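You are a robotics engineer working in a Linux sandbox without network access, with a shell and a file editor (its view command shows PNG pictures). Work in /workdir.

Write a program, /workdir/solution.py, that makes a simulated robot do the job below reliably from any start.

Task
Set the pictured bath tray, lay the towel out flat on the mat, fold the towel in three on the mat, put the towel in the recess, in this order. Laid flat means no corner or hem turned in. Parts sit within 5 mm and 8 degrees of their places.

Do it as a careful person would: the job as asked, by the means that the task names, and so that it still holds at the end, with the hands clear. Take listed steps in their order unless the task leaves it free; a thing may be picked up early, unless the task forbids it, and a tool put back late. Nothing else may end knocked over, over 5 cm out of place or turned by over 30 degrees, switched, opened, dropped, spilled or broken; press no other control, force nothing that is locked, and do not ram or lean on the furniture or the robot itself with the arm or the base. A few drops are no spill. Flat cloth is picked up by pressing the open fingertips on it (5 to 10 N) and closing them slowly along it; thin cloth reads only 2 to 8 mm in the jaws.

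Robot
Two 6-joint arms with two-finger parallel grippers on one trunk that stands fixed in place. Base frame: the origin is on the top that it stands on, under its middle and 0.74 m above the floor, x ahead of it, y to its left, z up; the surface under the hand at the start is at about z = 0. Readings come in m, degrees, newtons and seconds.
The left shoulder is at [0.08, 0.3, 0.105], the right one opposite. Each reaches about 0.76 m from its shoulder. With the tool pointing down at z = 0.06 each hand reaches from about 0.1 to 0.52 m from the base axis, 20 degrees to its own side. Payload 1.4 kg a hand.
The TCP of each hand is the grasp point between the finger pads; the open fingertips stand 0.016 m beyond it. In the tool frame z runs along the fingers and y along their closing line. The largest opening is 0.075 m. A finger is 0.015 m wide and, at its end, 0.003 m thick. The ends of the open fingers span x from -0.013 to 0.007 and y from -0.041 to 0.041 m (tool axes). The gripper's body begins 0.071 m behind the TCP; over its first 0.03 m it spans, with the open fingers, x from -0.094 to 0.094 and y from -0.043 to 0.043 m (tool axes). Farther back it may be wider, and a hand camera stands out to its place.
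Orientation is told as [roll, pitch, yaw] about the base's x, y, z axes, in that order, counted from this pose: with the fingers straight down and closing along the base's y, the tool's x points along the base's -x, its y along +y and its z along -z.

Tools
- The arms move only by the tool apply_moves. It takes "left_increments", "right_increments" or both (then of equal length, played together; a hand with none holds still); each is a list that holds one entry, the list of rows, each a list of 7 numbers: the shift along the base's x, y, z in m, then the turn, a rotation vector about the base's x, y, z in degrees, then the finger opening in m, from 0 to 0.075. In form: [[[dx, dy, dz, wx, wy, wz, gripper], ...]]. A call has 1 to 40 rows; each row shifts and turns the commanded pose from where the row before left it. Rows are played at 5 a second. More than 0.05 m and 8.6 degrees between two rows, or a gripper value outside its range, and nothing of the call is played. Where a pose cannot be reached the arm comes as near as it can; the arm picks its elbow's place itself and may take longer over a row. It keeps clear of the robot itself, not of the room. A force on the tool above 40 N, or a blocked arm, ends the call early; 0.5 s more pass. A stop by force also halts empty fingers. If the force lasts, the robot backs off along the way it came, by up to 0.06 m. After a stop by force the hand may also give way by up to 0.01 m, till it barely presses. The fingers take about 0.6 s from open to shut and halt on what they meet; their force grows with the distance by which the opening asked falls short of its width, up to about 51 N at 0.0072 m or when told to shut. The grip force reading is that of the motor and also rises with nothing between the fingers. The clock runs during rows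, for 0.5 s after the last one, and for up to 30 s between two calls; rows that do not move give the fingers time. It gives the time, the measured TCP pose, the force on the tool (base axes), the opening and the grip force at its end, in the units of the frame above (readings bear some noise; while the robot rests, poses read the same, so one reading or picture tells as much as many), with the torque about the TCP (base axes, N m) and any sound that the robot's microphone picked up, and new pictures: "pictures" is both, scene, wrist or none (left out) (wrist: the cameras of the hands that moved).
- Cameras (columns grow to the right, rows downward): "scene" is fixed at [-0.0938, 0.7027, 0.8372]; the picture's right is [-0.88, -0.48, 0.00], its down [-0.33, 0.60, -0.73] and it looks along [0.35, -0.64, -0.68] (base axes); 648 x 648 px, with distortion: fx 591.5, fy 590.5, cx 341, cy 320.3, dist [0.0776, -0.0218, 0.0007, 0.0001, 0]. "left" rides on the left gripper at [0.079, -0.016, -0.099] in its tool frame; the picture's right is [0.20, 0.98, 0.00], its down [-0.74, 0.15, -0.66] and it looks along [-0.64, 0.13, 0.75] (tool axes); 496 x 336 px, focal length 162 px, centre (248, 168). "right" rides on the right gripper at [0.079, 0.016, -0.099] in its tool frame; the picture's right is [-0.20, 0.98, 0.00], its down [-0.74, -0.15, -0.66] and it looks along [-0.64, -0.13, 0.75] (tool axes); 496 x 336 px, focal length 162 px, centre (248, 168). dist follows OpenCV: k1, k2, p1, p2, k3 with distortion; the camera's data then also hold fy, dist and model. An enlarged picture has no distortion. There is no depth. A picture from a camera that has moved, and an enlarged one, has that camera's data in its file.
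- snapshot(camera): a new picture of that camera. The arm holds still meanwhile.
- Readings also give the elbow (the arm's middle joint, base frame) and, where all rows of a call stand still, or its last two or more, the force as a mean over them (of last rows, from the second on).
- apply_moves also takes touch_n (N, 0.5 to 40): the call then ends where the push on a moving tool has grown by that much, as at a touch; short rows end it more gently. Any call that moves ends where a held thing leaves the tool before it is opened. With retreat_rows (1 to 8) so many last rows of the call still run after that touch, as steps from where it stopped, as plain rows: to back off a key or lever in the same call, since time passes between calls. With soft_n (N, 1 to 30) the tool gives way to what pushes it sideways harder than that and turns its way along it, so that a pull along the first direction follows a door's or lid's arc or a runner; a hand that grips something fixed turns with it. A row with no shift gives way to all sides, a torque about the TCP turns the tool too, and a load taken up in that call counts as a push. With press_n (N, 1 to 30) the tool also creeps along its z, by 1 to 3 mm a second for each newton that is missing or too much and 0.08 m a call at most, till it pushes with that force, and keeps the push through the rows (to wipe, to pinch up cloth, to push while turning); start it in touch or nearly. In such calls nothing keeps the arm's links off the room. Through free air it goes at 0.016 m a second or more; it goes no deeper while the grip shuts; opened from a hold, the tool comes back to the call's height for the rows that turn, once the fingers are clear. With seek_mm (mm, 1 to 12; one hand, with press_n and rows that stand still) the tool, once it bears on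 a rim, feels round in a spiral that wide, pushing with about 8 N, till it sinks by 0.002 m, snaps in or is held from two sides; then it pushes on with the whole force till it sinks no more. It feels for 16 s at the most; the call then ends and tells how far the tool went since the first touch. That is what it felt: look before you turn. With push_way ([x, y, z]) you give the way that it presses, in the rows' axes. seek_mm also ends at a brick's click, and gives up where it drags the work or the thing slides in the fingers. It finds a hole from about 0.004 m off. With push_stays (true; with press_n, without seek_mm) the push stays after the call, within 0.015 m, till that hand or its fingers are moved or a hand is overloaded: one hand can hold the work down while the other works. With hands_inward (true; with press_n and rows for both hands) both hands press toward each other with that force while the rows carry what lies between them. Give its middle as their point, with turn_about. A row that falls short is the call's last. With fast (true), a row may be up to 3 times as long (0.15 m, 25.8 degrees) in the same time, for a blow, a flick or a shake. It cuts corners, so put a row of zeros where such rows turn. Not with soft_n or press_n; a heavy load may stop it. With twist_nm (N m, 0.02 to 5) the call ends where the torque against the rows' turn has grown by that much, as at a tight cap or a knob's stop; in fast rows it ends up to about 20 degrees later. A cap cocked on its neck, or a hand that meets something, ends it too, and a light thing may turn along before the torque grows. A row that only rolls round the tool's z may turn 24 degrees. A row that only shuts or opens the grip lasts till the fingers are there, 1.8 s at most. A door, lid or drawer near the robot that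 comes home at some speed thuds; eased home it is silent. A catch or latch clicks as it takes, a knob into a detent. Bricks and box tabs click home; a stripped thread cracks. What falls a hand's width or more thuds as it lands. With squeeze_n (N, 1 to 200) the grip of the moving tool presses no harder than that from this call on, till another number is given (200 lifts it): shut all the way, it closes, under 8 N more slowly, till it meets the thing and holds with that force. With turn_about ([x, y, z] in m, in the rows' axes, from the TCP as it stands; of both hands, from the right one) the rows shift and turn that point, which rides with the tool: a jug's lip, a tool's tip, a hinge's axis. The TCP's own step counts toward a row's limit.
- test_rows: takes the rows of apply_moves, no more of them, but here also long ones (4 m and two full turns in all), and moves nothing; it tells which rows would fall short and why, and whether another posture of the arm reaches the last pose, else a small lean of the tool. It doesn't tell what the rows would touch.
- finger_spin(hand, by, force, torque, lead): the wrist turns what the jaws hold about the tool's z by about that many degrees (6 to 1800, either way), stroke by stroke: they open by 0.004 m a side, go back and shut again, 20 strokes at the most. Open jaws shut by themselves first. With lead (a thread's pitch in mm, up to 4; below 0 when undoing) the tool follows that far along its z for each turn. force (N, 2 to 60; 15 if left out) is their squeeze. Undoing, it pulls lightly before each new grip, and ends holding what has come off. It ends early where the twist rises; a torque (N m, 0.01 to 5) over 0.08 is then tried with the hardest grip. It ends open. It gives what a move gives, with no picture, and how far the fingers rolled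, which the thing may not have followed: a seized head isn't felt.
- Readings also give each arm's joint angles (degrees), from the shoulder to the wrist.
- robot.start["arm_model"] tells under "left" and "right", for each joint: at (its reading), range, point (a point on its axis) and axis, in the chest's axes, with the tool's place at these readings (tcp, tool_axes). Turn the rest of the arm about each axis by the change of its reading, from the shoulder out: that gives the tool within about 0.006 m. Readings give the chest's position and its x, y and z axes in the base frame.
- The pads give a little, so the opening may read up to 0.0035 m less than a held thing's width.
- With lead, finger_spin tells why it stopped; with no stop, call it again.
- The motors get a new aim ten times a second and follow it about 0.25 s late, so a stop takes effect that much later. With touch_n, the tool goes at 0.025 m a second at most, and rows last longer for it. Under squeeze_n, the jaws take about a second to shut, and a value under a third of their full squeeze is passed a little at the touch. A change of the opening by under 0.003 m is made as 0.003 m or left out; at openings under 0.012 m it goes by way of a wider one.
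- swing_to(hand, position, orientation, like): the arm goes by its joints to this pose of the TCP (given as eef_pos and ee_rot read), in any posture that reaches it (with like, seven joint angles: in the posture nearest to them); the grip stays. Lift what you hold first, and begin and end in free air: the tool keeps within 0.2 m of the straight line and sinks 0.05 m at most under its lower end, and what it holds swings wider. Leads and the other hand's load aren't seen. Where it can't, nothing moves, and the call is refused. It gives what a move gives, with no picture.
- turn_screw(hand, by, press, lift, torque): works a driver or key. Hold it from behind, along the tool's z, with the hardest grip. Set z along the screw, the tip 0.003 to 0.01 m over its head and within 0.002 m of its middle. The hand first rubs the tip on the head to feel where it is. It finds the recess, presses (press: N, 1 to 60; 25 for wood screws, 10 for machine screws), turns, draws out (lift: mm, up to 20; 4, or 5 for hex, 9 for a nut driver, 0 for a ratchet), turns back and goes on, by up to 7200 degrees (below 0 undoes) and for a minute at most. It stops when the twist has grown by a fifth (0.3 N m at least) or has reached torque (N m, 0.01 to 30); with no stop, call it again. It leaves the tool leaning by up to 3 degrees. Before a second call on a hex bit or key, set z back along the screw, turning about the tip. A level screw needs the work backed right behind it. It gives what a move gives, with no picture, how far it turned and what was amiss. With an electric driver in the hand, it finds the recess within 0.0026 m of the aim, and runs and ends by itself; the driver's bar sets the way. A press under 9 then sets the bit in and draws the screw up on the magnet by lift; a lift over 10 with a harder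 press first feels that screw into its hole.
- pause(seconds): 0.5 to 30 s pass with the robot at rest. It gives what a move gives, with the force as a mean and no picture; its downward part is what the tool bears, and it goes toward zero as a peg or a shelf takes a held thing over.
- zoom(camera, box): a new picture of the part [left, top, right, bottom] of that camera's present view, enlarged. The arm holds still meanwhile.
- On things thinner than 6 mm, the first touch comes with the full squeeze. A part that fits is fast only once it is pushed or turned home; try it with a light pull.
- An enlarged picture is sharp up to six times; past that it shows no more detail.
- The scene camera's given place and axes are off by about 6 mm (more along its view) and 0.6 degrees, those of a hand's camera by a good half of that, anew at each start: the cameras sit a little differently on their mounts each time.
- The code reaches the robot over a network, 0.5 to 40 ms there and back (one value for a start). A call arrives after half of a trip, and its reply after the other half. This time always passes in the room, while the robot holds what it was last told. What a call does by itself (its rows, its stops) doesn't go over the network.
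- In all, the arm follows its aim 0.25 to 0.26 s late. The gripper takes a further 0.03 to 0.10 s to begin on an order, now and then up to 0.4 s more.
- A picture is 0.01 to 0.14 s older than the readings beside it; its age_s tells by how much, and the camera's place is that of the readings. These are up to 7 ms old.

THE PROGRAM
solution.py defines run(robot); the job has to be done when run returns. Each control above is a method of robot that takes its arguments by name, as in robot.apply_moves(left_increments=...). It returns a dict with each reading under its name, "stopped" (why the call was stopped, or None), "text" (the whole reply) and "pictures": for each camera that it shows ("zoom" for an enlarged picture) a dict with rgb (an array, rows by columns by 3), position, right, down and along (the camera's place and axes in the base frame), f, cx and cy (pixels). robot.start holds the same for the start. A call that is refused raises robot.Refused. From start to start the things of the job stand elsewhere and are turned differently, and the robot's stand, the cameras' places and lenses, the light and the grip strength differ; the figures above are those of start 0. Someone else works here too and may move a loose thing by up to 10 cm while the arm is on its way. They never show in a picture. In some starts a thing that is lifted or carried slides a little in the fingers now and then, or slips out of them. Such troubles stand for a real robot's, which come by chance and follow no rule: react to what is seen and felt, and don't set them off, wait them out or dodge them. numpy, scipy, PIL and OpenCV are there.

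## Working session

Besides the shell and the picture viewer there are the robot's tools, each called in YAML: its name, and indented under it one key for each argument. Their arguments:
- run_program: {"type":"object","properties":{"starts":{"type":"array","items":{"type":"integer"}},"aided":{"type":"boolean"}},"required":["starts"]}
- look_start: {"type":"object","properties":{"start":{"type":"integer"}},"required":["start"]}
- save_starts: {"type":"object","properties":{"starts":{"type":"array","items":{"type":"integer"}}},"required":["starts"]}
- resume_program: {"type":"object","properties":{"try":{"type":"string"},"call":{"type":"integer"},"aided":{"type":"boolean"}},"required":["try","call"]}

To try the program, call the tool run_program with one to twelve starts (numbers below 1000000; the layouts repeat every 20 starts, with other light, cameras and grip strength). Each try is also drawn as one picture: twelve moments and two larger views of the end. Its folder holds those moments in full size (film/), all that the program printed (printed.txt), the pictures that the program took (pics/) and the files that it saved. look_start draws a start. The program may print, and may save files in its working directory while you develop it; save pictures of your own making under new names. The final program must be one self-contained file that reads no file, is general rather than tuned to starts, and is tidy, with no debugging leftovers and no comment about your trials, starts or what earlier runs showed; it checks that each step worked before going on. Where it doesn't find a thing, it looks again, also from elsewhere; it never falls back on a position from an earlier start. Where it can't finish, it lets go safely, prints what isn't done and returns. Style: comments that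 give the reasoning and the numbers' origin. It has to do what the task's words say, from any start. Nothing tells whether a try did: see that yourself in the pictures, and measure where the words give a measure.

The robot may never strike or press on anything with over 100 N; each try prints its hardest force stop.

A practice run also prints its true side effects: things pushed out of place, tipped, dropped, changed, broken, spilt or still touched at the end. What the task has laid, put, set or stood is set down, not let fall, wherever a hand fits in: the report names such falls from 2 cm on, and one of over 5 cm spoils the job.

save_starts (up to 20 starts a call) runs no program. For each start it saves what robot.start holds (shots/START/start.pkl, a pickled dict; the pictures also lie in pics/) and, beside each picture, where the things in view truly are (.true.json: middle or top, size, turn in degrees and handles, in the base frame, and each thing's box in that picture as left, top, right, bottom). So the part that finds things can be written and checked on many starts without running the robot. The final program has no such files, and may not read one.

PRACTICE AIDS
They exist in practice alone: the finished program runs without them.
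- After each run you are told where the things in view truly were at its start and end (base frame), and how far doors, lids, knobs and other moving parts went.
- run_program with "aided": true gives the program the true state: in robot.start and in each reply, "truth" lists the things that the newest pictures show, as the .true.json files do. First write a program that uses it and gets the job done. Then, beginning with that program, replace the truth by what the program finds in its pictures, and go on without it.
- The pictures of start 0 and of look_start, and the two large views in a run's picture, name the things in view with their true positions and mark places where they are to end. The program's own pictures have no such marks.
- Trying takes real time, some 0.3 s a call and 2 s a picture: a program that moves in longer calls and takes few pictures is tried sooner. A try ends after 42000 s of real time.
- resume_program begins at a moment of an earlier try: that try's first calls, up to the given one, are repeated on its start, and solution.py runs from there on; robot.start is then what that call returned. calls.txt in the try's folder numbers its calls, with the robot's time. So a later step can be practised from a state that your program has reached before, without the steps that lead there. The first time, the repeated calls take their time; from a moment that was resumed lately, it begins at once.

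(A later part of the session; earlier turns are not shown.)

```bash
cd /workdir; cat src/d_things.py
```

```text
# ---------------------------------------------------------------- the tray's parts

def ring(half_x, half_y, corner, z, count=24):
    """Points round a rectangle with rounded corners, which is a circle where they meet."""
    turn = (np.arange(count) + 0.5) * 2 * math.pi / count
    ways = np.column_stack([np.cos(turn), np.sin(turn), 0 * turn])
    return np.sign(ways) * [half_x - corner, half_y - corner, 0] + corner * ways + z * UP


def along_outline(points, step):
    """Points at equal steps round a closed outline, and for each the index of its segment."""
    closed = np.vstack([points, points[:1]])
    lengths = np.r_[0, np.cumsum(np.linalg.norm(np.diff(closed, axis=0), axis=1))]
    places = np.arange(step / 2, lengths[-1], step)
    return (np.column_stack([np.interp(places, lengths, axis) for axis in closed.T]),
            np.searchsorted(lengths, places) - 1)


def ranked(guesses):
    """(pose, score) pairs, the best first."""
    return sorted(guesses, key=lambda guess: -guess[1])


class Thing:
    """A part of the tray: a stack of prisms, with its frame in the middle of its foot.

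    Each piece is (half length, half width, corner radius, top bevel, bottom, top) in mm and its
    material. `mark` numbers the piece whose colour tells it best from everything else."""

    def __init__(self, name, pieces, mark=0, foot_bevel=0.0):
        self.name, self.frame = name, None
        self.sizes = np.array([piece[:-1] for piece in pieces]) / 1000
        self.materials = [piece[-1] for piece in pieces]
        self.half, self.height = self.sizes[0, :2], self.sizes[-1, -1]
        self.round = self.sizes[0, 0] == self.sizes[0, 2]
        self.levels = self.sizes[:, 4:].mean(axis=1)
        self.mark, self.mark_material = self.levels[mark] * UP, self.materials[mark]
        self.hulls = [np.vstack([ring(x - inset, y - inset, corner - inset, z) for inset, z in
                                 ((under, low), (0, low + 1.5 * under), (0, high - 1.5 * bevel), (bevel, high))])
                      for x, y, corner, bevel, low, high in self.sizes for under in [foot_bevel / 1000 * (low == 0)]]
        self.skin = np.vstack([along_outline(ring(*self.sizes[0, :3], z), 0.012)[0]
                               for z in np.linspace(0, self.height, 2 + int(self.height / 0.025))])

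    @property
    def middle(self):
        return apply(self.frame, self.height / 2 * UP)

    @property
    def face(self):
        """The tilt of the side that it lies on: none, a quarter turn or a half."""
        return 90 * DEG * round(math.acos(np.clip(self.frame[2, 2], -1, 1)) / (90 * DEG))

    def corners(self, frame=None):
        return apply(self.frame if frame is None else frame, np.vstack(self.hulls))

    def distance(self, points):
        local = apply(inverse(self.frame), points)
        x, y, corner = self.sizes[0, :3]
        return solid_distance(np.stack([solid_distance(abs(local[..., :2]) - [x - corner, y - corner]) - corner,
                                        abs(local[..., 2] - self.height / 2) - self.height / 2], axis=-1))

    def pieces_in(self, view, frame):
        """For each piece, from the farthest to the nearest: its number and its outline in 3D and in pixels."""
        pieces = []
        for k in np.argsort(-abs(self.levels - apply(inverse(frame), view.eye)[2])):
            pixels = view.project(apply(frame, self.hulls[k])).astype(np.float32)
            order = cv2.convexHull(pixels, returnPoints=False)[:, 0]
            pieces.append((k, self.hulls[k][order], pixels[order]))
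        return pieces

    def match(self, frame, views):
        """How well the pictures show it at this pose (1 at best, about 0 for nothing), and how
        many of them show the place. Its pieces must have their colours, and a halo must not."""
        score = weights = shown = 0.0
        middle, lying = apply(frame, self.height / 2 * UP), abs(frame[2, 2]) < 0.8
        for view in views:
            if view.depth(middle) < 0.02 + self.height / 2:
                continue
            pieces = self.pieces_in(view, frame)
            halo = int(np.clip(0.008 * view.focal[0] / view.depth(middle), 3, 12))
            pixels = np.vstack([outline for _, _, outline in pieces])
            low = np.clip(pixels.min(axis=0) - halo - 1, 0, view.size).astype(int)
            high = np.clip(pixels.max(axis=0) + halo + 2, 0, view.size).astype(int)
            if (high - low).min() < 2:
                continue
            window = np.s_[low[1]:high[1], low[0]:high[0]]
            drawn, clear = np.zeros((high - low)[::-1], np.uint8), view.hidden[window] < 0.1
            for k, _, outline in pieces:
                cv2.fillConvexPoly(drawn, np.round((outline - low - 0.5) * 4).astype(np.int32), int(k) + 1, shift=2)
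            share = np.sum((drawn > 0) & clear) / max(cv2.contourArea(cv2.convexHull(pixels)), 1)
            shown += min(share, 1)
            for likeness in set(self.materials):
                own = np.array([False] + [material is likeness for material in self.materials])[drawn]
                around = cv2.dilate(own.astype(np.uint8), np.ones((3, 3)), iterations=halo) * (drawn == 0) * clear
                colours, area = view.looks(lit_from_above(likeness) if lying else likeness)[window], np.sum(own & clear)
                weight = min(share, 1) * area / (area + 25)
                inside, outside = colours[own & clear].sum() / max(area, 1), np.sum(colours * around) / max(around.sum(), 1)
                # The colour of what it rests on (the pale table, or the tray for a fallen part) can only speak against it.
                usual = outside if lying else float(likeness is like_pale)
                score += weight * ((1 - usual) * (inside - 0.7 * outside) + usual * 0.6 * min(inside - 0.7, 0))
                weights += weight * (1 - usual)
        return score / max(weights, 0.5), shown

    def edges(self, view, frame_of, x):
        """The visible outlines of its pieces, as `fit_edges` wants them."""
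        frame = frame_of(x)
        pieces = self.pieces_in(view, frame)
        scale = view.focal[0] / view.depth(apply(frame, self.height / 2 * UP))
        points, normals, kinds = [], [], []
        for i, (k, outline, pixels) in enumerate(pieces):
            samples, segments = along_outline(outline, max(2.5 / scale, 0.002))
            ways = (np.roll(pixels, -1, axis=0) - pixels)[segments]
            free = [all(cv2.pointPolygonTest(nearer, tuple(map(float, pixel)), True) < -1.5
                        for _, _, nearer in pieces[i + 1:]) for pixel in view.project(apply(frame, samples))]
            points.append(samples[free])
            normals.append((ways[:, ::-1] * [1, -1] / (np.linalg.norm(ways, axis=1, keepdims=True) + 1e-9))[free])
            kinds += [material_ends(self.materials[k])] * sum(free)
        points = np.vstack(points)
        return (view, lambda x: view.project(apply(frame_of(x), points)), np.vstack(normals), np.array(kinds),
                view.focal[0] / np.maximum(view.depth(apply(frame, points)), 0.03))

    def fit(self, frame, views, sigma, axes=None):
        """Its pose fitted to its outlines, and the share of them that was found.

        sigma: how far it may be shifted along and turned about each of `axes` (else the base's)."""
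        axes = np.eye(3) if axes is None else axes
        middle = frame @ pose(self.height / 2 * UP)

        def frame_of(x):
            return nudged(middle, np.r_[axes @ x[:3], axes @ x[3:]]) @ pose(-self.height / 2 * UP)

        views = [view for view in views if view.depth(self.corners(frame)).min() > 0.02]
        x, _, seen, found = fit_edges(lambda x: [self.edges(view, frame_of, x) for view in views],
                                      np.diag(np.square(sigma)))
        return frame_of(x), found / max(seen, 15)

    def confirm(self, frame, views):
        """Its pose refitted as it rests on something level, and a score that nears 2 when colours
        and outlines both agree. The other things and the backgrounds stay under 1."""
        frame, share = self.fit(frame, views, [0.004, 0.004, 0.0007, 0.003, 0.003, 7 * DEG])
        match, shown = self.match(frame, views)
        # A likeness that is half hidden, or in one picture of several only, counts for less.
        return frame, (match + share) * min(1.0, 0.4 + shown / len(views))

    def search(self, views, spots):
        """Its likeliest upright poses on these spots, with their scores."""
        turns = [rot(yaw * DEG * UP) for yaw in ([0] if self.round else range(0, 180, 20))]
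        marks, votes, voters = spots + self.mark, 0.0, 0.3
        for view in views:
            pixels = view.project(marks[:, None] + 0.007 * BALL[::3])
            shown = view.shows(pixels) & (view.depth(marks) > 0.02)[:, None]
            votes = votes + (shown * view.sample(pixels, view.looks(self.mark_material))).mean(axis=1)
            voters = voters + shown.mean(axis=1)
        votes, found = votes / voters, []
        while len(found) < 20 and (votes.max() > 0.25 or not found):
            spot = spots[votes.argmax()]
            votes = np.where(np.linalg.norm(spots - spot, axis=1) < 0.028, -1, votes)
            found.append(self.climb([pose(spot, turn) for turn in turns], views, 0.008))
        found = [self.climb([frame], views, 0.003)[0] for frame, _ in ranked(found)[:4]]
        return ranked(self.confirm(frame, views) for frame in found)

    def tumbled(self, views, spots):
        """Rough poses in which it may lie on its side; its colour gives the place, even if taken as upright."""
        turns = [rot(yaw * DEG * UP) @ rot([90 * DEG, 0, 0]) for yaw in range(0, 360, 20)]
        return [self.climb([pose(frame[:3, 3] + self.half[1] * UP - turn @ self.mark, turn) for turn in turns], views, 0.004)[0]
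                for frame, _ in self.search(views, spots)[:2]]

    def sift_fallen(self, frames, views):
        """Such rough poses, freely fitted and with their scores; no two alike, and none upright."""
        frames, found = [self.fit(frame, views, [0.003] * 3 + [6 * DEG] * 3)[0] for frame in frames], []
        for frame, score in ranked(self.confirm(frame, views) for frame in frames):
            if frame[2, 2] < math.cos(10 * DEG) and all(norm((frame - other)[:3, 2:] * [0.05, 1]) > 0.012 for other, _ in found):
                found.append((frame, score))
        return found

    def climb(self, frames, views, step, axes=None):
        """From the best of these poses, shift it along the first two axes (else the base's) and
        turn it about the third for as long as the match gets better."""
        first, second, third = (np.eye(3) if axes is None else axes).T
        best = (frames[0], -math.inf)
        for _ in range(7):
            better = max(((frame, self.match(frame, views)[0]) for frame in frames), key=lambda entry: entry[1])
            if better[1] <= best[1]:
                break
            best, mark = better, apply(better[0], self.mark)
            frames = [shifted(best[0], step * way) for way in (first, -first, second, -second)]
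            if not self.round or abs(best[0][:3, 2] @ third) < 0.5:
                frames += [pose(mark, rot(side * 25 * step * third)) @ pose(-mark) @ best[0] for side in (-1, 1)]
        return best

    # -- in enlarged pictures

    def refind(self, frame, view):
        """Its pose and score where it rests, close to this pose."""
        best = ranked(self.confirm(start, [view]) for start in (frame, self.climb([frame], [view], 0.003)[0]))[0]
        if best[1] < 1.3:  # it may be leaning on something
            frame, score = self.confirm(self.fit(best[0], [view], [0.004] * 3 + [8 * DEG] * 3)[0], [view])
            best = ranked([best, (frame, score - 0.15)])[0]
        return best

    def refind_held(self, expected, view, hand):
        """Its pose in the fingers, and the share of its outline that was found.

        Between flat pads it can only slide along them and turn about the closing line."""
        view.hidden[:] = 0  # the fingers' masks would hide its sides, which tell the most
        axes, pivot = hand[:3, :3][:, [0, 2, 1]], hand[:3, 3]
        frame, share = self.fit(expected, [view], [0.0015, 0.0015, 0.002, DEG, DEG, 1.5 * DEG], axes)
        if share > 0.62:
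            return frame, share
        along, across = expected[:3, 2], np.cross(expected[:3, 2], axes[:, 2])
        frames = [pose(pivot, rot(turn * DEG * axes[:, 2])) @ pose(z * along + x * across - pivot) @ expected
                  for turn in range(-48, 49, 6) for z in np.arange(-0.016, 0.009, 0.004) for x in (-0.005, 0, 0.005)]
        frames = sorted(frames, key=lambda frame: -self.match(frame, [view])[0])[:7]
        fits = [self.fit(frame, [view], [0.002] * 3 + [DEG, DEG, 3 * DEG], axes) for frame in frames]
        slid = max(fits, key=lambda fit: fit[1] + 0.5 * self.match(fit[0], [view])[0])
        return slid if slid[1] > share + 0.13 else (frame, share)

    def refind_set(self, goal, views):
        """Its pose and score after it was let go at the goal; lying askew must fit clearly better."""
        fits = [self.fit(goal, views, [0.0015, 0.0015, 0.002, 1.5 * DEG, 1.5 * DEG, 3 * DEG]),
                self.fit(self.frame, views, [0.003, 0.003, 0.004, 5 * DEG, 5 * DEG, 5 * DEG])]
        frame, share = fits[fits[1][1] > fits[0][1] + 0.13]
        return frame, share + self.match(frame, views)[0]


class Tall(Thing):
    """A round part with bands of colour along it, by which it is found however it has fallen."""

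    def glance(self, views, middles, axes, step):
        """A quick `match` of many poses at once, from three lines along it and two beside it."""
        levels = np.arange(step / 2, self.height, step)
        axes, score, voters = axes / np.linalg.norm(axes, axis=1, keepdims=True), 0.0, 0.5 * len(levels)
        for view in views:
            side = np.cross(axes, middles - view.eye)
            side /= np.linalg.norm(side, axis=1, keepdims=True)
            lines = [[-1.35, 0], [-0.7, 0.7], [0, 1], [0.7, 0.7], [1.35, 0]] @ np.stack([side, np.cross(axes, side)], axis=1)
            for height, k in zip(levels, np.searchsorted(self.sizes[:, 5], levels)):
                pixels = view.project((middles + (height - self.height / 2) * axes)[:, None] + self.sizes[k, 0] * lines)
                colours, light = (view.sample(pixels, view.looks(kind)) for kind in (lit_from_above(self.materials[k]), lightness))
                # White on the pale table shows only by a step in brightness, so the black cap counts double.
                contrast = np.minimum(abs(light[:, [0, 4]] - light[:, [1, 3]]) / 0.2, 1).mean(axis=1)
                worth = colours[:, 1:4].mean(axis=1) - 0.5 * colours[:, [0, 4]].mean(axis=1) + 0.3 * contrast
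                shown = view.shows(pixels[:, 1:4]).all(axis=1) & (view.depth(middles) > 0.05)
                score, voters = score + shown * worth * (1 + (self.materials[k] is like_black)), voters + shown
        return score / voters

    def tumbled(self, views, spots):
        """The best level poses on a coarse grid, each refined in all directions by drawing poses round it."""
        middles = np.vstack([spots[::2] + (self.half[0] + z) * UP for z in (0.0, 0.015)])
        ways = np.array([level(yaw * DEG) for yaw in range(0, 360, 20)])
        scores = np.array([self.glance(views, middles, np.tile(way, (len(middles), 1)), 0.018) for way in ways])
        frames, draws = [], np.random.default_rng(0).normal(size=(4, 300, 6)) * [0.005, 0.005, 0.007, 0.15, 0.15, 0.3]
        for _ in range(12):
            way, place = np.unravel_index(scores.argmax(), scores.shape)
            scores[np.ix_(ways @ ways[way] > 0.7, np.linalg.norm(middles - middles[place], axis=1) < 0.025)] = -1
            best = np.r_[middles[place], ways[way]]
            for spread, draw in zip((1, 1, 0.5, 0.25), draws):
                tries = best + spread * draw
                best = tries[np.argsort(-self.glance(views, tries[:, :3], tries[:, 3:], 0.005))[:8]].mean(axis=0)
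            turn = rot(unit(np.cross(UP, best[3:])) * math.acos(unit(best[3:])[2]))
            frames.append(pose(best[:3], turn) @ pose(-self.height / 2 * UP))
        return frames


class Drab(Thing):
    """A part whose colour is too like that of shadows and fingers: close up, its creases are traced.

    Each crease is a level ring (half length, half width, corner radius, height in mm), the normal
    (outward, upward) of the face that has to be in sight for it to show, and a weight."""

    def __init__(self, name, pieces, creases):
        super().__init__(name, pieces)
        rows = []
        for sizes, (out, up), weight in creases:
            points = along_outline(ring(*np.divide(sizes, 1000), 48), 0.004)[0]
            tangents = np.array([unit(way) for way in np.roll(points, -1, axis=0) - np.roll(points, 1, axis=0)])
            rows.append(np.column_stack([points - self.height / 2 * UP, tangents,
                                         out * np.cross(tangents, UP) + up * UP, np.full(len(points), weight)]))
        self.creases = np.vstack(rows)

    def trace(self, frame, views, sigma, axes=None):
        """As `fit`, but a global search within three sigma, since the creases lie close side by side."""
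        axes, middle = np.eye(3) if axes is None else axes, frame @ pose(self.height / 2 * UP)
        points, tangents, normals = (self.creases[:, k:k + 3] @ frame[:3, :3].T for k in (0, 3, 6))
        maps, expected = [view.creases() for view in views], []
        for view in views:
            u, v = outward(view, points + middle[:3, 3], tangents).T
            expected.append(np.column_stack([u * u - v * v, 2 * u * v]) * self.creases[:, 9:])

        def steps_of(x):
            return (x.T * sigma) @ np.kron(np.eye(2), axes.T)

        def cost(x):
            steps = steps_of(x)
            turns = Rotation.from_rotvec(steps[:, 3:]).as_matrix().transpose(0, 2, 1)
            placed = points @ turns + (middle[:3, 3] + steps[:, :3])[:, None]
            evidence = [np.sum(view.sample(view.project(placed), creases) * ways, axis=2)
                        * (np.sum((normals @ turns) * (view.eye - placed), axis=2) > 0)
                        for view, creases, ways in zip(views, maps, expected)]
            return 0.002 * np.sum(x * x, axis=0) - np.mean(evidence, axis=(0, 2))

        best = differential_evolution(cost, [(-3, 3)] * 6, strategy="randtobest1bin", maxiter=40, recombination=0.9,
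                                      init=np.random.default_rng(0).normal(size=(240, 6)), seed=0, tol=0,
                                      polish=False, vectorized=True, updating="deferred")
        # Creases that all show give about 0.22.
        return nudged(middle, steps_of(best.x)) @ pose(-self.height / 2 * UP), -best.fun / 0.22

    def refind(self, frame, view):
        sigma, flip = [0.004, 0.004, 0.001, 0.003, 0.003, 5 * DEG], pose(self.height * UP, np.diag([1.0, -1.0, -1.0]))
        if self.round and apply(inverse(frame), view.eye)[2] < self.height / 2:
            frame = frame @ flip
        frame, share = ranked(self.trace(start, [view], sigma) for start in (frame, self.climb([frame], [view], 0.003)[0]))[0]
        if self.round:  # the lid's open side shows two rims for the top's one, which makes 1.8 times the score
            flipped, more = self.trace(frame @ flip, [view], sigma)
            if more > max(1.35 * share, 1):
                return flipped, 2 * more
        if share < 0.85:  # it may be leaning on something; so free a fit finds a fifth of its creases anywhere
            rough, _ = self.trace(frame, [view], [0.004, 0.004, 0.005, 9 * DEG, 9 * DEG, 5 * DEG])
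            leaning, more = self.trace(rough, [view], [0.002] * 3 + [3.5 * DEG] * 3)
            frame, share = ranked([(frame, share), (leaning, more - 0.2)])[0]
        return frame, 2 * share

    def refind_held(self, expected, view, hand):
        swing = 12 if self.round else 6  # a round side turns more easily between flat pads
        return self.trace(expected, [view], np.r_[0.003, 0.003, 0.0015, np.radians([1.5, 1.5, swing])],
                          hand[:3, :3][:, [0, 2, 1]])

    def refind_set(self, goal, views):
        tilt = 10 if self.round else 4  # how far the lid may hang on the tub, or the dish on the pocket's rim
        frame, share = self.trace(goal, views, np.r_[0.003, 0.003, 0.002, np.radians([tilt, tilt, 3])])
        return frame, 2 * share


def bottle(name, body, mark):
    # The white bottle's label shows only by its orange rims, whose inner edges lie 1 mm inside it.
    low, high = (19.7, 41.5) if body is like_pale else (18.7, 43)
    return Tall(name, [(15, 15, 15, 0, 0, low, body), (15, 15, 15, 0, low, high, like_pale),
                       (15, 15, 15, 3, high, 71, body), (12, 12, 12, 1.4, 71, 88, like_black)], mark)


def tray_parts():
    """The parts in the order of the card. Sizes and colours were taken from enlarged pictures."""
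    return [bottle("mouthwash", like_teal, 2), bottle("lotion", like_pale, 3), bottle("bath oil", like_purple, 2),
            Tall("tub", [(20, 20, 20, 0, 0, 24.5, like_card), (20, 20, 20, 0, 24.5, 54.5, like_pale),
                         (20, 20, 20, 0, 54.5, 65.5, like_card), (18.3, 18.3, 18.3, 0, 65.5, 74, like_card),
                         (16, 16, 16, 0, 74, 76, like_pale)], 2),
            Drab("lid", [(20.5, 20.5, 20.5, 0.5, 0, 18, like_green)],
                 [((19.9, 19.9, 19.9, 17.6), (0, 1), 1.95), ((20, 20, 20, 0), (1, 0), 0.6),
                  ((20, 20, 20, 0), (0, -1), 1.95), ((18, 18, 18, 0), (0, -1), 1.95)]),
            Drab("dish", [(36, 25, 7.5, 0.5, 0, 18, like_slate)],
                 [((35.7, 24.7, 7.3, 17.4), (0, 1), 1), ((31.5, 21.45, 2, 18), (0, 1), 1),
                  ((29.8, 19.75, 0.5, 16), (-1, 1), 1), ((29.8, 19.75, 0.5, 11.3), (-1, -0.15), 1),
                  ((36, 25, 7.5, 0), (1, 0), 0.3)]),
            Thing("soap", [(27.5, 17.5, 4.5, 2.4, 0, 21, like_soap)], foot_bevel=2.4)]
```

```bash
cd /workdir; cat src/c_motion.py
```

```text
# ---------------------------------------------------------------- keeping clear

class Room:
    """What the arms must keep clear of."""

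    def __init__(self, survey):
        self.survey = survey
        self.things = {}  # the tray's parts by name, as far as they have been found
        self.strangers = np.zeros((0, 4))  # balls round whatever else stands about

    def clearance(self, balls, but=()):
        """The least gap between the balls and the room, leaving out the things named."""
        points, tray = balls[:, :3], self.survey.tray
        local = apply(inverse(tray), points)
        # The scene camera's post rises between the arms.
        gaps = [card_clearance(points, tray), WALL_X - local[:, 0],
                np.hypot(np.maximum(points[:, 0] - 0.05, 0), points[:, 1]) - 0.05]
        if "table" not in but:
            gaps.append(points[:, 2])
        if "tray" not in but:
            in_recess = (RECESS_HALF - abs(local[:, :2] - [0, RECESS_Y])).min(axis=1)
            gaps.append(np.maximum(solid_distance(abs(local) - np.r_[TRAY_HALF, TRAY_TOP]), in_recess))
        least = (np.min(gaps, axis=0) - balls[:, 3]).min()
        low = balls[points[:, 2] - balls[:, 3] < 0.14]
        if len(low):
            reach = low[:, :3].min(axis=0) - 0.11, low[:, :3].max(axis=0) + 0.11
            for name, thing in self.things.items():
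                if name not in but and (thing.middle > reach[0]).all() and (thing.middle < reach[1]).all():
                    least = min(least, (thing.distance(low[:, :3]) - low[:, 3]).min())
            strangers = self.strangers[((self.strangers[:, :3] > reach[0]) & (self.strangers[:, :3] < reach[1])).all(axis=1)]
            if len(strangers):
                least = min(least, ball_gaps(low, strangers).min())
        return float(least)

    def note_strangers(self, views, spots):
        """Put balls round whatever else stands on these spots: what looks colourful from every side.

        White caps and labels pass for table, so such a thing counts as tall as a bottle
        unless two pictures show bare table through the air above it."""
        tray = self.survey.tray
        known = [thing.corners() for thing in self.things.values()]
        known += [apply(tray, box_corners(*np.outer(TRAY_HALF, (-1, 1)), (0, TRAY_TOP))), apply(tray, CARD)]
        local = apply(inverse(tray), spots)
        free = (inside_rectangle(spots, self.survey.places[:3], TRAY_HALF) < -0.01) & (local[:, 1] < 0)
        spots = spots[free & (card_clearance(spots, tray) > 0.03)]
        points = spots + np.multiply.outer([0.01, 0.055], UP)[:, None]
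        witnesses, plain = 0, 0
        for view in (view.without(known) for view in views):
            pixels = view.project(points)
            behind = apply(inverse(tray), view.on_plane(pixels, 0.0))
            shown = view.shows(pixels) & (view.depth(points) > 0.03) & (behind[..., 0] < WALL_X - 0.02)
            colourful = cv2.dilate(view.looks(like_clutter) * (view.hidden < 0.1), np.ones((5, 5)))
            witnesses, plain = witnesses + shown, plain + (shown & (view.sample(pixels, colourful) < 0.3))
        # What was noted earlier stays only where these pictures don't show the place.
        seen = witnesses[0] >= 2
        stale = cdist(self.strangers[:, :2], spots[seen, :2]).min(axis=1, initial=1) < 0.005
        taken = seen & (plain[0] == 0)
        for thing in self.things.values():
            taken &= thing.distance(points[0]) > 0.012
            stale |= thing.distance(self.strangers[:, :3] * [1, 1, 0]) < 0.012
        self.strangers = self.strangers[~stale]
        for chosen, heights in ((taken, [0.008]), (taken & (plain[1] < 2), [0.03, 0.055, 0.078])):
            cells, counts = np.unique(np.round(spots[chosen, :2] / 0.012), axis=0, return_counts=True)
            balls = [[*(0.012 * cell), height, 0.013] for cell in cells[counts > 2] for height in heights]
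            self.strangers = np.vstack([self.strangers, *balls])

    def follow_tray(self, before):
        """What stands on the tray goes with it."""
        change = self.survey.tray @ inverse(before)
        for thing in self.things.values():
            if (abs(apply(inverse(before), thing.middle)[:2]) < TRAY_HALF).all():
                thing.frame = change @ thing.frame


# ---------------------------------------------------------------- moving and looking

def paced(curves, step=0.035, turn=5.5 * DEG):
    """Paths of equal length along curves {arm: share -> posture}, easing in and out.

    The default steps leave room under a row's limits (0.05 m, 8.6 degrees) for the joints' lag."""
    def posture(curve, share):
        q = curve(share)
        if q is None:
            raise Trouble("a pose on the way is out of reach")
        return q

    shares, costs = np.linspace(0, 1, 13), np.full(12, 1e-6)
    for arm, curve in curves.items():
        tools = [arm.chain(posture(curve, share))[0] for share in shares]
        costs = np.maximum(costs, [max(norm(b[:3, 3] - a[:3, 3]) / step, norm(rotvec(b[:3, :3] @ a[:3, :3].T)) / turn)
                                   for a, b in zip(tools, tools[1:])])
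    count = math.ceil(costs.sum() + (1.5 if costs.sum() > 0.3 else 0))
    rows = np.arange(count) + 0.5
    speeds = np.minimum(1, np.minimum(rows / 1.2, (count - rows) / 1.8))
    shares = np.interp(np.cumsum(speeds) / speeds.sum(), np.r_[0, np.cumsum(costs)] / costs.sum(), shares)
    return {arm: [posture(curve, share) for share in shares] for arm, curve in curves.items()}


def straight(arm, goal, start=None):
    """The curve that takes the hand along a straight line."""
    start = arm.hand() if start is None else start
    return lambda share: arm.solve(between(start, goal, share), margin=0.0)


def tips_at(place, axes):
    """The pose with the middle of the fingertips at this place."""
    return pose(place - TIP * axes[:, 2], axes)


def tips_of(tool):
    return apply(tool, [0, 0, TIP])


def bearing_edge(tilt):
    """The point of the fingertips (tool frame) that bears on a level top; a lean brings their edge down."""
    return np.array([0.006 * np.clip(tilt / (14 * DEG), -1, 1), 0, TIP])


def leaning(arm, tool, strict=False):
    """The posture for a pose, with the fingers leant about their tips as little as reach needs:
    outward when far or high, inward when close to the arm's foot.

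    If no lean leaves the usual room, it gives the one that leaves most, or None when strict."""
    tips = tips_of(tool)

    @functools.cache
    def leant(angle):  # 1 degree of a joint counts as 2 mm
        q = arm.solve(tips_at(tips, rot(angle * level(arm.bearing(tips) - 90 * DEG)) @ tool[:3, :3]), 0.0)
        return (-math.inf, q) if q is None else (min(arm.own_gap(q, PINCH), 0.115 * arm.leeway(q)), q)

    angles = np.radians(sorted(range(-48, 84, 6), key=abs))
    angle = next((angle for angle in angles if leant(angle)[0] > 0), None)
    if angle is None and strict:
        return None
    if angle is None:
        angle = max(angles, key=lambda angle: leant(angle)[0])
    for step in np.radians([3, 1.5, 0.75, 0.4, 0.2]) if angle else ():
        angle = max((angle - step, angle, angle + step), key=lambda angle: (min(leant(angle)[0], 0), -abs(angle)))
    return leant(angle)[1]


def through(arm, poses):
    """The curve on which the fingertips go straight from each pose to the next."""
    def posture(share):
        k = min(int(share * (len(poses) - 1)), len(poses) - 2)
        part, (a, b) = share * (len(poses) - 1) - k, poses[k:k + 2]
        return leaning(arm, tips_at(tips_of(a) + part * (tips_of(b) - tips_of(a)), between(a, b, part)[:3, :3]))
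    return posture


def by_joints(start, goal):
    return lambda share: start + share * (goal - start)


def persistent(move):
    """A move that is cut short is planned anew from where it ended, with the command then better known."""
    @functools.wraps(move)
    def repeated(*arguments, **options):
        for _ in range(2):
            with contextlib.suppress(CutShort):
                return move(*arguments, **options)
        return move(*arguments, **options)
    return repeated


class Rig:
    """Both arms with their cameras, and what is known of the room."""

    def __init__(self, robot):
        self.robot = robot
        self.arms = self.left, self.right = [Arm(name, robot.start) for name in ("left", "right")]
        self.survey = self.room = None
        self.casts = {arm: [] for arm in self.arms}
        self.lookouts = {arm: self.list_lookouts(arm) for arm in self.arms}

    def other(self, arm):
        return self.left if arm is self.right else self.right

    def call(self, control, **arguments):
        try:
            return getattr(self.robot, control)(**arguments)
        except self.robot.Refused as refusal:
            raise Trouble(f"the robot refused {control}: {refusal}") from refusal

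    def move(self, paths, grips=None, rest=0, **options):
        """Run paths {arm: postures}, with openings {arm: one a row}, and then so many rows of rest."""
        grips = {arm: list((grips or {}).get(arm, [arm.grip])) for arm in paths}
        count = max(len(rows) for rows in [*paths.values(), *grips.values()]) + rest
        commands = {arm: arm.aims(path) for arm, path in paths.items()}
        for arm in paths:
            commands[arm] += commands[arm][-1:] * (count + 1 - len(commands[arm]))
            grips[arm] += grips[arm][-1:] * (count - len(grips[arm]))
        row = 0
        while row < count:  # halve the rows that reversing joints have made too long
            steps = np.array([arm.rows(commands[arm][row:row + 2], [0])[0] for arm in paths])
            if max(np.linalg.norm(steps[:, :3], axis=1) / 0.049) < 1 > max(np.linalg.norm(steps[:, 3:6], axis=1) / 8.4):
                row += 1
                continue
            for arm in paths:
                commands[arm].insert(row + 1, (commands[arm][row] + commands[arm][row + 1]) / 2)
                grips[arm].insert(row, grips[arm][row])
            count += 1
        for first in range(0, count, 40):
            rows = {arm: arm.rows(commands[arm][first:first + 41], grips[arm][first:first + 40]) for arm in paths}
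            before = {arm: arm.q for arm in paths}
            reply = self.call("apply_moves", **options,
                              **{arm.name + "_increments": [np.array(rows[arm]).tolist()] for arm in paths})
            for arm in self.arms:
                arm.read(reply)
            # A pose that the robot cannot take ends the call without counting as a stop.
            short = any(float(way) > 0.003 for way in re.findall(r"short by ([\d.]+) m", reply["text"]))
            for arm in paths:
                arm.grip = rows[arm][-1][6]
                known = not (reply["stopped"] or short or "press_n" in options)
                arm.anchor(before[arm], commands[arm][first:first + 41] if known else None)
                if short and re.search(arm.name + r" hand out of reach[^\n]*would meet", reply["text"]):
                    arm.margin = min(arm.margin + 0.005, 0.015)
                if arm.q[2] < 18 * DEG:
                    self.unbend(arm)
            if reply["stopped"]:
                raise Trouble(f"a move was {reply['stopped']}")
            if short:
                note('CUT', re.findall(r"(\w+) hand out of reach[^\n]*?\((row[^\n]*?m) and", reply["text"]))
                raise CutShort("a move was cut short")

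    def unbend(self, arm):
        """Rows are poses, and a nearly straight arm may answer them by bending its elbow the wrong way."""
        q = leaning(arm, arm.hand())
        if q is not None:
            tool, like = arm.chain(q)[0], np.zeros(7)
            like[arm.used] = q / DEG
            angles = Rotation.from_matrix(tool[:3, :3] @ tool_axes(0).T).as_euler("xyz", degrees=True)
            arm.read(self.call("swing_to", hand=arm.name, position=tool[:3, 3].tolist(),
                               orientation=angles.tolist(), like=like.tolist()))
            arm.command = q
            note('UNBEND', arm.name, arm.q / DEG, q / DEG)

    def set_grip(self, widths, rest=0, **options):
        self.move({arm: [] for arm in widths}, {arm: [width] for arm, width in widths.items()}, rest, **options)

    @persistent
    def slide(self, goals, step=0.035, rest=0):
        """Take the hands {arm: pose} there along straight lines."""
        self.move(paced({arm: straight(arm, goal) for arm, goal in goals.items()}, step), rest=rest)

    def sweep(self, keys, step=0.03, grips=None):
        """Take the fingertips through poses {arm: [pose, ...]}, leaning the hands as reach needs."""
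        lead = next(iter(keys))
        way = np.array([tips_of(tool) for tool in (lead.hand(), *keys[lead])])

        @persistent
        def go_on(legs=np.linalg.norm(np.diff(way, axis=0), axis=1)):
            ranges = np.linalg.norm(way - tips_of(lead.hand()), axis=1)
            passed = np.argmin(ranges[:-1] + ranges[1:] - legs)  # it is on the leg that needs no detour
            self.move(paced({arm: through(arm, [arm.hand(), *poses[passed:]]) for arm, poses in keys.items()}, step), grips)

        go_on()

    def settle(self, goals, within=0.001):
        """Work off what friction has left of the way to the poses."""
        for _ in range(3):
            off = {arm: arm.solve(goal, margin=0.0) for arm, goal in goals.items()
                   if norm(arm.hand()[:3, 3] - goal[:3, 3]) > within}
            off = {arm: by_joints(arm.q, q) for arm, q in off.items() if q is not None}
            if off:
                with contextlib.suppress(CutShort):
                    self.move(paced(off), rest=1)

    def gap(self, arm, q, width=None, load=(), beside=None, near=()):
        """The arm's clearance in a posture, also from its own foot and the other arm.

        `load` are points that ride with the tool, `beside` is the other arm's posture, and
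        `near` names what fingers and load are meant to come close to."""
        tool, other, links = arm.hand(q), self.other(arm), arm.links_as_balls(q)
        width = arm.width if width is None else width
        fingers = as_balls(apply(tool, np.vstack([fingers_skin(width), *load])))
        body = np.vstack([as_balls(apply(tool, BODY_SKIN)), links])
        to_other = ball_gaps(np.vstack([fingers, body]), other.bulk(other.q if beside is None else beside)).min()
        # The guard keeps the arms up to 20 mm farther apart than these balls do.
        return min(self.room.clearance(fingers, near), self.room.clearance(body), arm.own_gap(q, width),
                   to_other - 0.022 - arm.margin)

    def route(self, arm, goal, **options):
        """Postures to pass on the way to a goal, and the least clearance on that way."""
        def raised(q, lift, angle):  # leaning the upper arm back raises the hand and draws it in
            return leaning(arm, shifted(arm.hand(q), lift * UP)) if lift else q - [0, angle * DEG, 0, 0, 0, 0]

        def usable(q):  # with the wrist over the foot, the least error in a pose swings the whole arm round
            return q is not None and arm.solve(arm.hand(q)) is not None and (arm.chain(q)[1][4] - arm.foot) @ level(q[0]) > 0.1

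        def consider(vias):
            stops, gaps = [arm.q, *filter(usable, vias), goal], []
            for a, b in zip(stops, stops[1:]):
                for share in np.linspace(0, 1, 2 + int(abs(b - a).max() / (4 * DEG))):
                    gaps.append(self.gap(arm, a + share * (b - a), **options))
                    if gaps[-1] <= best[1]:
                        return best
            return stops, min(gaps)

        # Near its ends a way cannot be clearer than the ends themselves.
        at_ends, best = min(self.gap(arm, q, **options) for q in (arm.q, goal)), (None, -math.inf)
        for lift, up, down in ((0, 0, 0), (0, 0, 12), (0, 12, 0), (0, 15, 15), (0.06, 1, 1), (0, 30, 30),
                               (0.12, 1, 1), (0, 45, 45)):
            if best[1] < min(0.025, at_ends - 0.003):
                best = consider([raised(q, lift, angle) for q, angle in ((arm.q, up), (goal, down)) if angle])
        # Where the way leads round something rather than over it, its stops are varied at random.
        for shake in np.random.default_rng(0).normal(0, 9 * DEG, (120, 2, 6)):
            if best[1] < min(0.012, at_ends - 0.003):
                vias = best[0][1:-1] or [(arm.q + goal) / 2]
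                best = consider([via + step for via, step in zip(vias, shake)])
        return best[0], best[1] - min(0.0, at_ends)

    @persistent
    def travel(self, arm, goal, grip=None, rest=0, **options):
        """Go to a posture through free air."""
        stops, least = self.route(arm, goal, width=max(arm.width, grip or 0), **options)
        if least < -0.003:
            raise Trouble(f"the {arm.name} arm has no clear way")
        path = [q for a, b in zip(stops, stops[1:]) for q in paced({arm: by_joints(a, b)})[arm]]
        # The fingers wait till the hand has left whatever it stood over.
        self.move({arm: path}, None if grip is None else {arm: [arm.grip] * (len(path) // 2) + [grip] * 3}, rest)

    def low_route(self, arm, goal, load):
        """Postures that take a load to a goal close above the table, round tall things rather than over them.

        An A* search on a 14 mm lattice about the direct way, backward, since the goal is the tighter
        end. None if it finds nothing."""
        ends = np.array([arm.hand(q)[:3, 3] for q in (goal, arm.q)])
        count = 2 + int(max(norm(ends[1] - ends[0]) / 0.016, abs(goal - arm.q).max() / (7 * DEG)))
        tools = [arm.hand(q) for q in np.linspace(goal, arm.q, count + 1)]
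        feet = np.array([apply(tool, load)[:, 2].min() for tool in tools])
        heights, aside = np.linspace(feet[0], feet[-1], count + 1), np.cross(UP, unit((ends[1] - ends[0]) * [1, 1, 0]))
        lowest = min(feet[0], feet[-1], 0.03) - 0.004  # flat cartons, which are hard to see, are 2 cm high

        @functools.cache
        def stop(k, side, lift):  # its posture, and the cost of a step to it: height, and a gap under 2 cm
            height = heights[k] + 0.014 * lift
            q = arm.solve(shifted(tools[k], 0.014 * side * aside + (height - feet[k]) * UP))
            gap = -1 if q is None or height < lowest else self.gap(arm, q, load=[load], near=("table",))
            return (q, max(height / 0.04, 1) + 40 * max(1 - gap / 0.02, 0) ** 2) if gap > 0 else None

        queue, done = [(0.0, 0.0, ((0, 0, 0),))], set()
        while queue and len(done) < 2500:
            _, cost, way = heapq.heappop(queue)
            if way[-1] == (count, 0, 0):
                return [arm.q, *(stop(*node)[0] for node in way[-2:0:-1]), goal]
            if way[-1] not in done:
                done.add(way[-1])
                for step in itertools.product((0, 1), (-1, 0, 1), (-1, 0, 1)):
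                    node = k, side, lift = tuple(a + b for a, b in zip(way[-1], step))
                    if node not in done and k <= count and stop(*node):
                        total = cost + math.hypot(*step) * stop(*node)[1]
                        heapq.heappush(queue, (total + 1.3 * math.hypot(count - k, side, lift), total, (*way, node)))
        return None

    @persistent
    def carry(self, arm, goal, load):
        """Carry a load low and at a moderate pace: what slips out from a height bounces and rolls away."""
        stops = self.low_route(arm, goal, load)
        if stops is None:
            return self.travel(arm, goal, rest=1, load=[load], near=("table",))
        way = make_interp_spline(np.linspace(0, 1, len(stops)), stops, k=1)
        self.move(paced({arm: way}, step=0.024), rest=1)

    @persistent
    def travel_together(self, goals, grip=None):
        """Take one or both arms to postures {arm: goal}, at once where that way is clear."""
        if len(goals) == 2:
            paths = paced({arm: by_joints(arm.q, goal) for arm, goal in goals.items()})
            if all(self.gap(arm, q, FULL_OPEN, beside=beside) > 0.015
                   for arm in goals for q, beside in zip(paths[arm], paths[self.other(arm)])):
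                return self.move(paths, None if grip is None else {arm: [grip] for arm in goals})
        for arm in sorted(goals, key=lambda arm: -self.route(arm, goals[arm])[1]):
            self.travel(arm, goals[arm], grip)

    def view(self, arm, picture):
        """A hand camera's picture, with both arms masked out."""
        view = View(picture, arm.camera(), self.casts[arm])
        for solid in hand_solids(arm.width):
            view.hide(apply(arm.hand(), solid))
        other = self.other(arm)
        view.hide_balls(np.vstack([other.bulk(other.q), arm.links_as_balls(arm.q)[6:], other.base, arm.base]))
        return view

    def look(self, arm, covers=()):
        """A picture from where the hand is; if it shows tray or mat, it also feeds the calibration.

        `covers` are convex solids that may hide these, besides the room's things and the towel."""
        picture = self.call("snapshot", camera=arm.name)["pictures"][arm.name]
        arm.read_pose(camera_pose(picture) @ inverse(arm.mount), arm.q)  # the arm may have crept on
        view = self.view(arm, picture)
        if self.survey:
            clear = view.without([*covers, *(thing.corners() for thing in self.room.things.values())])
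            clear.hidden[cv2.dilate(view.looks(like_towel), np.ones((5, 5))) > 0.5] = 1
            before = self.survey.tray
            view.frame, view.fitted = self.survey.locate(clear, arm, arm.q)
            self.room.follow_tray(before)
        return view

    def look_closer(self, arm, view, points):
        """An enlargement of the part of the last picture that holds these points."""
        pixels = view.project(points)
        low, high = pixels.min(axis=0), pixels.max(axis=0)
        size = view.size * np.clip(((high - low) / view.size).max(), 1 / 5, 1)
        corner = np.clip((low + high - size) / 2, 0, view.size - size)
        reply = self.call("zoom", camera=arm.name, box=[int(edge) for edge in (*corner, *(corner + size))])
        return self.view(arm, reply["pictures"]["zoom"]).at(view.frame)

    @staticmethod
    def list_lookouts(arm):
        """Postures with the hand above everything on the table, and their cameras' poses."""
        grid = itertools.product([0], (-25, -10, 5, 20, 35, 50), (40, 58, 76, 94, 112), (30, 55, 80),
                                 (40, 65, 90, 115, 140), (-110, -75, -40, 0, 40, 75, 110))
        postures = np.radians(list(grid))
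        tools = np.array([arm.chain(q)[0] for q in postures])
        cameras = tools @ arm.mount
        keep = (np.minimum(tools[:, 2, 3], cameras[:, 2, 3]) > 0.145) & (cameras[:, 2, 2] < -0.3)
        return postures[keep], cameras[keep]

    def lookout(self, arm, points, distance, elevation, earlier=()):
        """The posture that best shows the points: from about this distance and elevation,
        from other sides than the earlier views, and without a long way to go."""
        postures, cameras = self.lookouts[arm]
        blank = View({"rgb": np.zeros((336, 496, 3)), "f": 162, "cx": 248, "cy": 168}, arm.mount)
        for solid in hand_solids(AJAR):
            blank.hide(solid, 0.008)
        blank = blank.at(np.eye(4))
        options, scores = [], []
        for swing in arm.bearing(points.mean(axis=0)) + np.radians(np.arange(-60, 61, 15)):
            frames = pose(arm.foot, rot(swing * UP)) @ pose(-arm.foot) @ cameras
            sights = points - frames[:, None, :3, 3]
            ranges = np.linalg.norm(sights, axis=2)
            pixels = blank.project(sights @ frames[:, :3, :3])
            shown = blank.shows(pixels) * above(np.minimum(pixels, blank.size - pixels).min(axis=2), 14, 8)
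            worth = shown * np.exp(-((np.arcsin(-sights[..., 2] / ranges) - elevation) / (35 * DEG)) ** 2
                                   - (np.log(ranges / distance) / 0.8) ** 2)
            novelty = 1.0
            for view in earlier:
                old = (points - view.eye) / np.linalg.norm(points - view.eye, axis=1, keepdims=True)
                parallax = np.linalg.norm(sights / ranges[..., None] - old, axis=2)
                novelty = np.where(view.shows(view.project(points)), 0.6 * np.minimum(novelty, parallax / 0.6 + 0.05), novelty)
            options.append(postures + [arm.signs[0] * swing, 0, 0, 0, 0, 0])
            scores.append((worth * novelty).mean(axis=1) * shown.mean(axis=1)
                          * np.exp(-0.12 * abs(options[-1] - arm.q).max(axis=1)))
        options, scores, other = np.vstack(options), np.concatenate(scores), self.other(arm)
        best = (0.0, None)
        for k in np.argsort(-scores)[:400]:
            if scores[k] <= best[0]:
                break
            if self.gap(arm, options[k], FULL_OPEN) > 0.035:
                rays = points + np.linspace(0.1, 1, 12)[:, None, None] * (arm.camera(options[k])[:3, 3] - points)
                blocked = (card_clearance(rays, self.survey.tray) < 0).any(axis=0)
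                arms = np.vstack([other.bulk(other.q), arm.links_as_balls(options[k])[6:]])
                blocked |= (ball_gaps(as_balls(rays.reshape(-1, 3)), arms) < 0.005).reshape(12, len(points), -1).any(axis=(0, 2))
                score = scores[k] * (1 - blocked.mean()) ** 3
                if score > best[0] and self.route(arm, options[k])[1] > -0.002:
                    best = (score, k)
        if best[1] is None:
            raise Trouble(f"the {arm.name} arm has no place to look from")
        return options[best[1]]

    def look_at(self, arm, points, distance, elevation, earlier=()):
        self.travel(arm, self.lookout(arm, points, distance, elevation, earlier), AJAR, rest=1)
        return self.look(arm)


# The cameras look down from 0.47 m in these postures (degrees), with the hands above the card.
OVERVIEW = {"left": (12, -10, 76, 80, 65, 110), "right": (45, -10, 76, 80, 115, -110)}


def find_workplace(rig):
    """Find tray and mat, and calibrate both arms against them."""
    rig.move(paced({arm: by_joints(arm.q, arm.q - np.radians([0, 25, 0, 0, 0, 0])) for arm in rig.arms}))
    views = []
    for outward_turn in (0, 30, 60):
        goals = {arm: np.radians(OVERVIEW[arm.name]) - [outward_turn * DEG, 0, 0, 0, 0, 0] for arm in rig.arms}
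        rig.move(paced({arm: by_joints(arm.q, q) for arm, q in goals.items()}), rest=1)
        scene = rig.call("snapshot", camera="scene")["pictures"]["scene"]
        views += [View(scene, camera_pose(scene))] + [rig.look(arm) for arm in rig.arms]
        tray = find_rectangle(views, like_wood, TRAY_HALF, TRAY_TOP)
        mat = find_rectangle(views, like_mat, np.full(2, MAT_HALF), 0.0)
        if tray is None or mat is None:
            continue
        survey = Survey(rig.arms, tray, mat)
        if any([survey.locate(view.at(arm.camera()), arm, arm.q)[1] for arm, view in zip(rig.arms, views[-2:])]):
            rig.survey, rig.room = survey, Room(survey)
            return
    raise Trouble("tray and mat were not found")


def calibrate(rig, arm, points):
    """Look at points on tray or mat from three sides in working postures."""
    views = []
    for _ in range(6):
        views.append(rig.look_at(arm, points, 0.22, 55 * DEG, views))
        if sum(view.fitted for view in views) == 3:
            return
    raise Trouble(f"the {arm.name} camera does not recognise tray or mat")
```

```bash
cd /workdir; sed -n 238,256p src/e_tray.py; cat dev/e8.py dev/e9.py dev/e10.py dev/fakeitems.py; cat dev/t95.py
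```

```text
        postures = [(self.arm.solve(frame @ hold, 4 * DEG), frame, hold)
                    for frame, hold in options if from_above(frame @ hold)]
        bounds = [(strain(self.arm, q) + 2 * abs((frame @ hold)[2, 1]), frame, hold) for q, frame, hold in postures if q is not None]
        best = None
        for least, frame, hold in sorted(bounds, key=lambda entry: entry[0]):
            reach = least <= limit and self.reach(thing, frame, hold, width, near, inserting)
            if reach and reach.cost < limit:
                best, limit = reach, reach.cost
        return best

    def plan_setting(self, thing, hold, width, place, limit=math.inf):
        middle = apply(place.frame, thing.height / 2 * UP)
        options = [(pose(middle, rot(turn * DEG * UP)) @ shifted(place.frame, -middle) @ flat_pose(0, 0, spin * DEG), hold)
                   for turn in range(0, 360, 12 if place.any_turn else 360)
                   for spin in range(0, 360, 12 if thing.round else 180)]
        return self.best_reach(thing, options, width, ("table", "tray", place.support), True, limit)

    def plan_picking(self, thing, place):
        """The best reach for the part among those that can also set it down at the place, or None."""
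job=run
def run(robot):
    lay=layout(robot);robot=Rec(robot);note(lay)
    try: job(robot)
    except TimeUp: print('time up')
    except Exception: note(traceback.format_exc());print(traceback.format_exc()[-200:])
    print(round(CLOCK[0]))
    save_log()
_lr=Rig.low_route
def low_route(s,arm,goal,load):
    t=time.process_time();w=_lr(s,arm,goal,load)
    if w is None: note('LOW none %.1fs'%(time.process_time()-t));return w
    z=np.array([apply(arm.hand(q),load)[:,2].min() for q in w])*1000;g=np.array([s.gap(arm,q,load=[load],near=('table',)) for q in w])*1000
    note('LOW %.1fs n %d mean %d max %d gap ends %d %d min %d'%(time.process_time()-t,len(w),z.mean(),z.max(),g[0],g[-1],g[1:-1].min()));return w
Rig.low_route=low_route
TowelHandler.work=lambda s:None
_rng=np.random.default_rng(int(time.time()*1000)%100000);_S=[None];_dropped=set();_cut=[False]
_init=TraySetter.__init__
def init(s,rig): _init(s,rig);_S[0]=s
TraySetter.__init__=init
_carry=Rig.carry;_move=Rig.move
def carry(s,arm,goal,load):
    nm=_S[0].held.name;_cut[0]=nm not in _dropped;_dropped.add(nm)
    try: return _carry(s,arm,goal,load)
    finally: _cut[0]=False
def move(s,paths,grips=None,rest=0,**o):
    if not _cut[0]: return _move(s,paths,grips,rest,**o)
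    _cut[0]=False;S=_S[0];arm=S.arm;p=paths[arm];n=int(_rng.integers(4,max(5,min(len(p),39))+1))
    _move(s,{arm:p[:n]},{arm:[0.0]*(n-3)+[min(.075,S.width+.008)]*3},1)
    at=arm.hand(p[min(n-2,len(p)-1)])@S.grasp;S.width=S.width+.02 if S.width<.05 else S.width-.02
    note('DROP',S.held.name,'%d/%d'%(n,len(p)),(at[:3,3]*1000).round());raise Trouble('forced')
Rig.carry=carry;Rig.move=move
_stock=TraySetter.take_stock
def take_stock(s,wanted):
    try: return _stock(s,wanted)
    finally: t=TRUTH.get(NAMES[wanted.name],{});note('LIES',wanted.name,t.get('centre'),t.get('tilt'),t.get('yaw'),'age',len(LOG)-t.get('seen',0))
TraySetter.take_stock=take_stock
def job(robot):
    rig=Rig(robot);find_workplace(rig);setter=TraySetter(rig)
    attempt(calibrate_over, rig, setter.arm, rig.survey.tray, (-0.14, 0.15), (-0.09, 0.1), tries=2)
    for thing in setter.missing():
        if not attempt(setter.put, thing): setter.free_hand()
    attempt(setter.review);note('TRAY DONE',setter.placed);print([t.name for t in setter.missing()])
CAP[0]=1100
_T=truth0(int(sys.argv[1]));_P={}
def _true(th):
    if th.name not in _P:
        t=_T.get(NAMES[th.name]) or dict(centre=[.3,-.5,th.height/2],yaw=0);_P[th.name]=flat_pose(*t['centre'][:2],t['yaw']*DEG)
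    return th.frame if th.frame is not None else _P[th.name]
_search=Thing.search;_c=[0]
def search(s,views,spots,fallen=False):
    if _c[0]<2: _c[0]+=1;_search(s,views,spots,fallen)
    return _true(s),1.5
Thing.search=search
_fit=Thing.fit
Thing.fit=lambda s,frame,views,sigma,axes=None:(_fit(s,frame,views,sigma,axes) and frame,.9)
Thing.confirm=lambda s,frame,views:(frame,1.5)
_match=Thing.match
Thing.match=lambda s,f,v:(_match(s,f,v) and .8,1.)
Thing.climb=lambda s,frames,views,step,axes=None:(frames[0],.8)
Room.note_strangers=lambda s,v,p:None
_reply=Fake_reply=None
_pick=TraySetter.holding
TraySetter.holding=lambda s:s.held is not None
_tr=Drab.trace
Drab.trace=lambda s,frame,views,sigma,axes=None:(_tr(s,frame,views,sigma,axes) and frame,.9)
# replay the planning for the drop cases
from fake import *
import t94
def scene(c,O,i):
    d=c['views'][2];rig=Rig(Fake(int(open(f"/workdir/runs/{c['run']}/notes.txt").readline().split()[-1])));rig.survey=Survey(rig.arms,d['places'][:3],d['places'][3:]);rig.room=Room(rig.survey)
    rig.left.q=np.radians(REST['left']);rig.right.error=d['error'];rig.right.q=d['q'];S=TraySetter(rig);th=S.parts[c['name']]
    for o in S.parts.values():
        t=d['truth'][o.name];f=d['E']@flat_pose(*t['centre'][:2],t['yaw']*DEG,t['centre'][2]-o.height/2)
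        if o is th: o.frame=O.get(i,f)
        elif t['tilt']>8: continue
        else: o.frame=f
        rig.room.things[o.name]=o
        if o is not th and (o.name not in RESTS_ON or RESTS_ON[o.name] in S.placed) and sits(o,S.seat(o).frame,f): S.placed.append(o.name)
    rig.room.note_strangers([cview(x) for x in c['views'][:3]],S.spots(True));return rig,S,th
def chain(S,th,n=5):
    out=[]
    for step in range(n):
        try: place,reach=S.plan(th)
        except Trouble as e: out.append('OUT');break
        hold=inverse(th.frame)@reach.tool;st=S.plan_setting(th,hold,reach.width,place)
        out.append('%s/%d c%.1f lean %d>%s'%(place.support,math.acos(min(1,place.frame[2,2]))/DEG,reach.cost,math.asin(-reach.tool[2,0])/DEG,st and int(math.asin(-st.tool[2,0])/DEG)))
        if place.support!='table' or st is None: break
        g=st.tool@inverse(hold);th.frame=g;tilt=math.acos(np.clip(g[2,2],-1,1));ax=unit(np.cross(UP,g[:3,2]))
        g=pose(th.middle,rot(ax*(th.face-tilt)))@shifted(g,-th.middle);g[2,3]-=th.corners(g)[:,2].min();th.frame=g
    return ' | '.join(out)
if __name__=='__main__':
  D=drops();O=pickle.load(open('oracle022.pkl','rb'))
  for i,c in list(enumerate(D))[int(sys.argv[1])::int(sys.argv[2])]:
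    if c['name']=='lid' and i not in O or c['name']=='soap': continue
    rig,S,th=scene(c,O,i)
    if c['name'] in RESTS_ON: S.placed.append(RESTS_ON[c['name']])
    t=time.process_time();s=rig.room.strangers
    print(i,th.name[:5],round(math.acos(min(1,th.frame[2,2]))/DEG),(th.middle*1000).round(),'ax %d'%(wrap(heading(th.frame[:3,2])-S.arm.bearing(th.middle))/DEG),'str %d'%(1000*min((th.distance(s[:,:3])-s[:,3]).min(),.1) if len(s) else 100),chain(S,th),'%.0fs'%(time.process_time()-t),flush=True)
```

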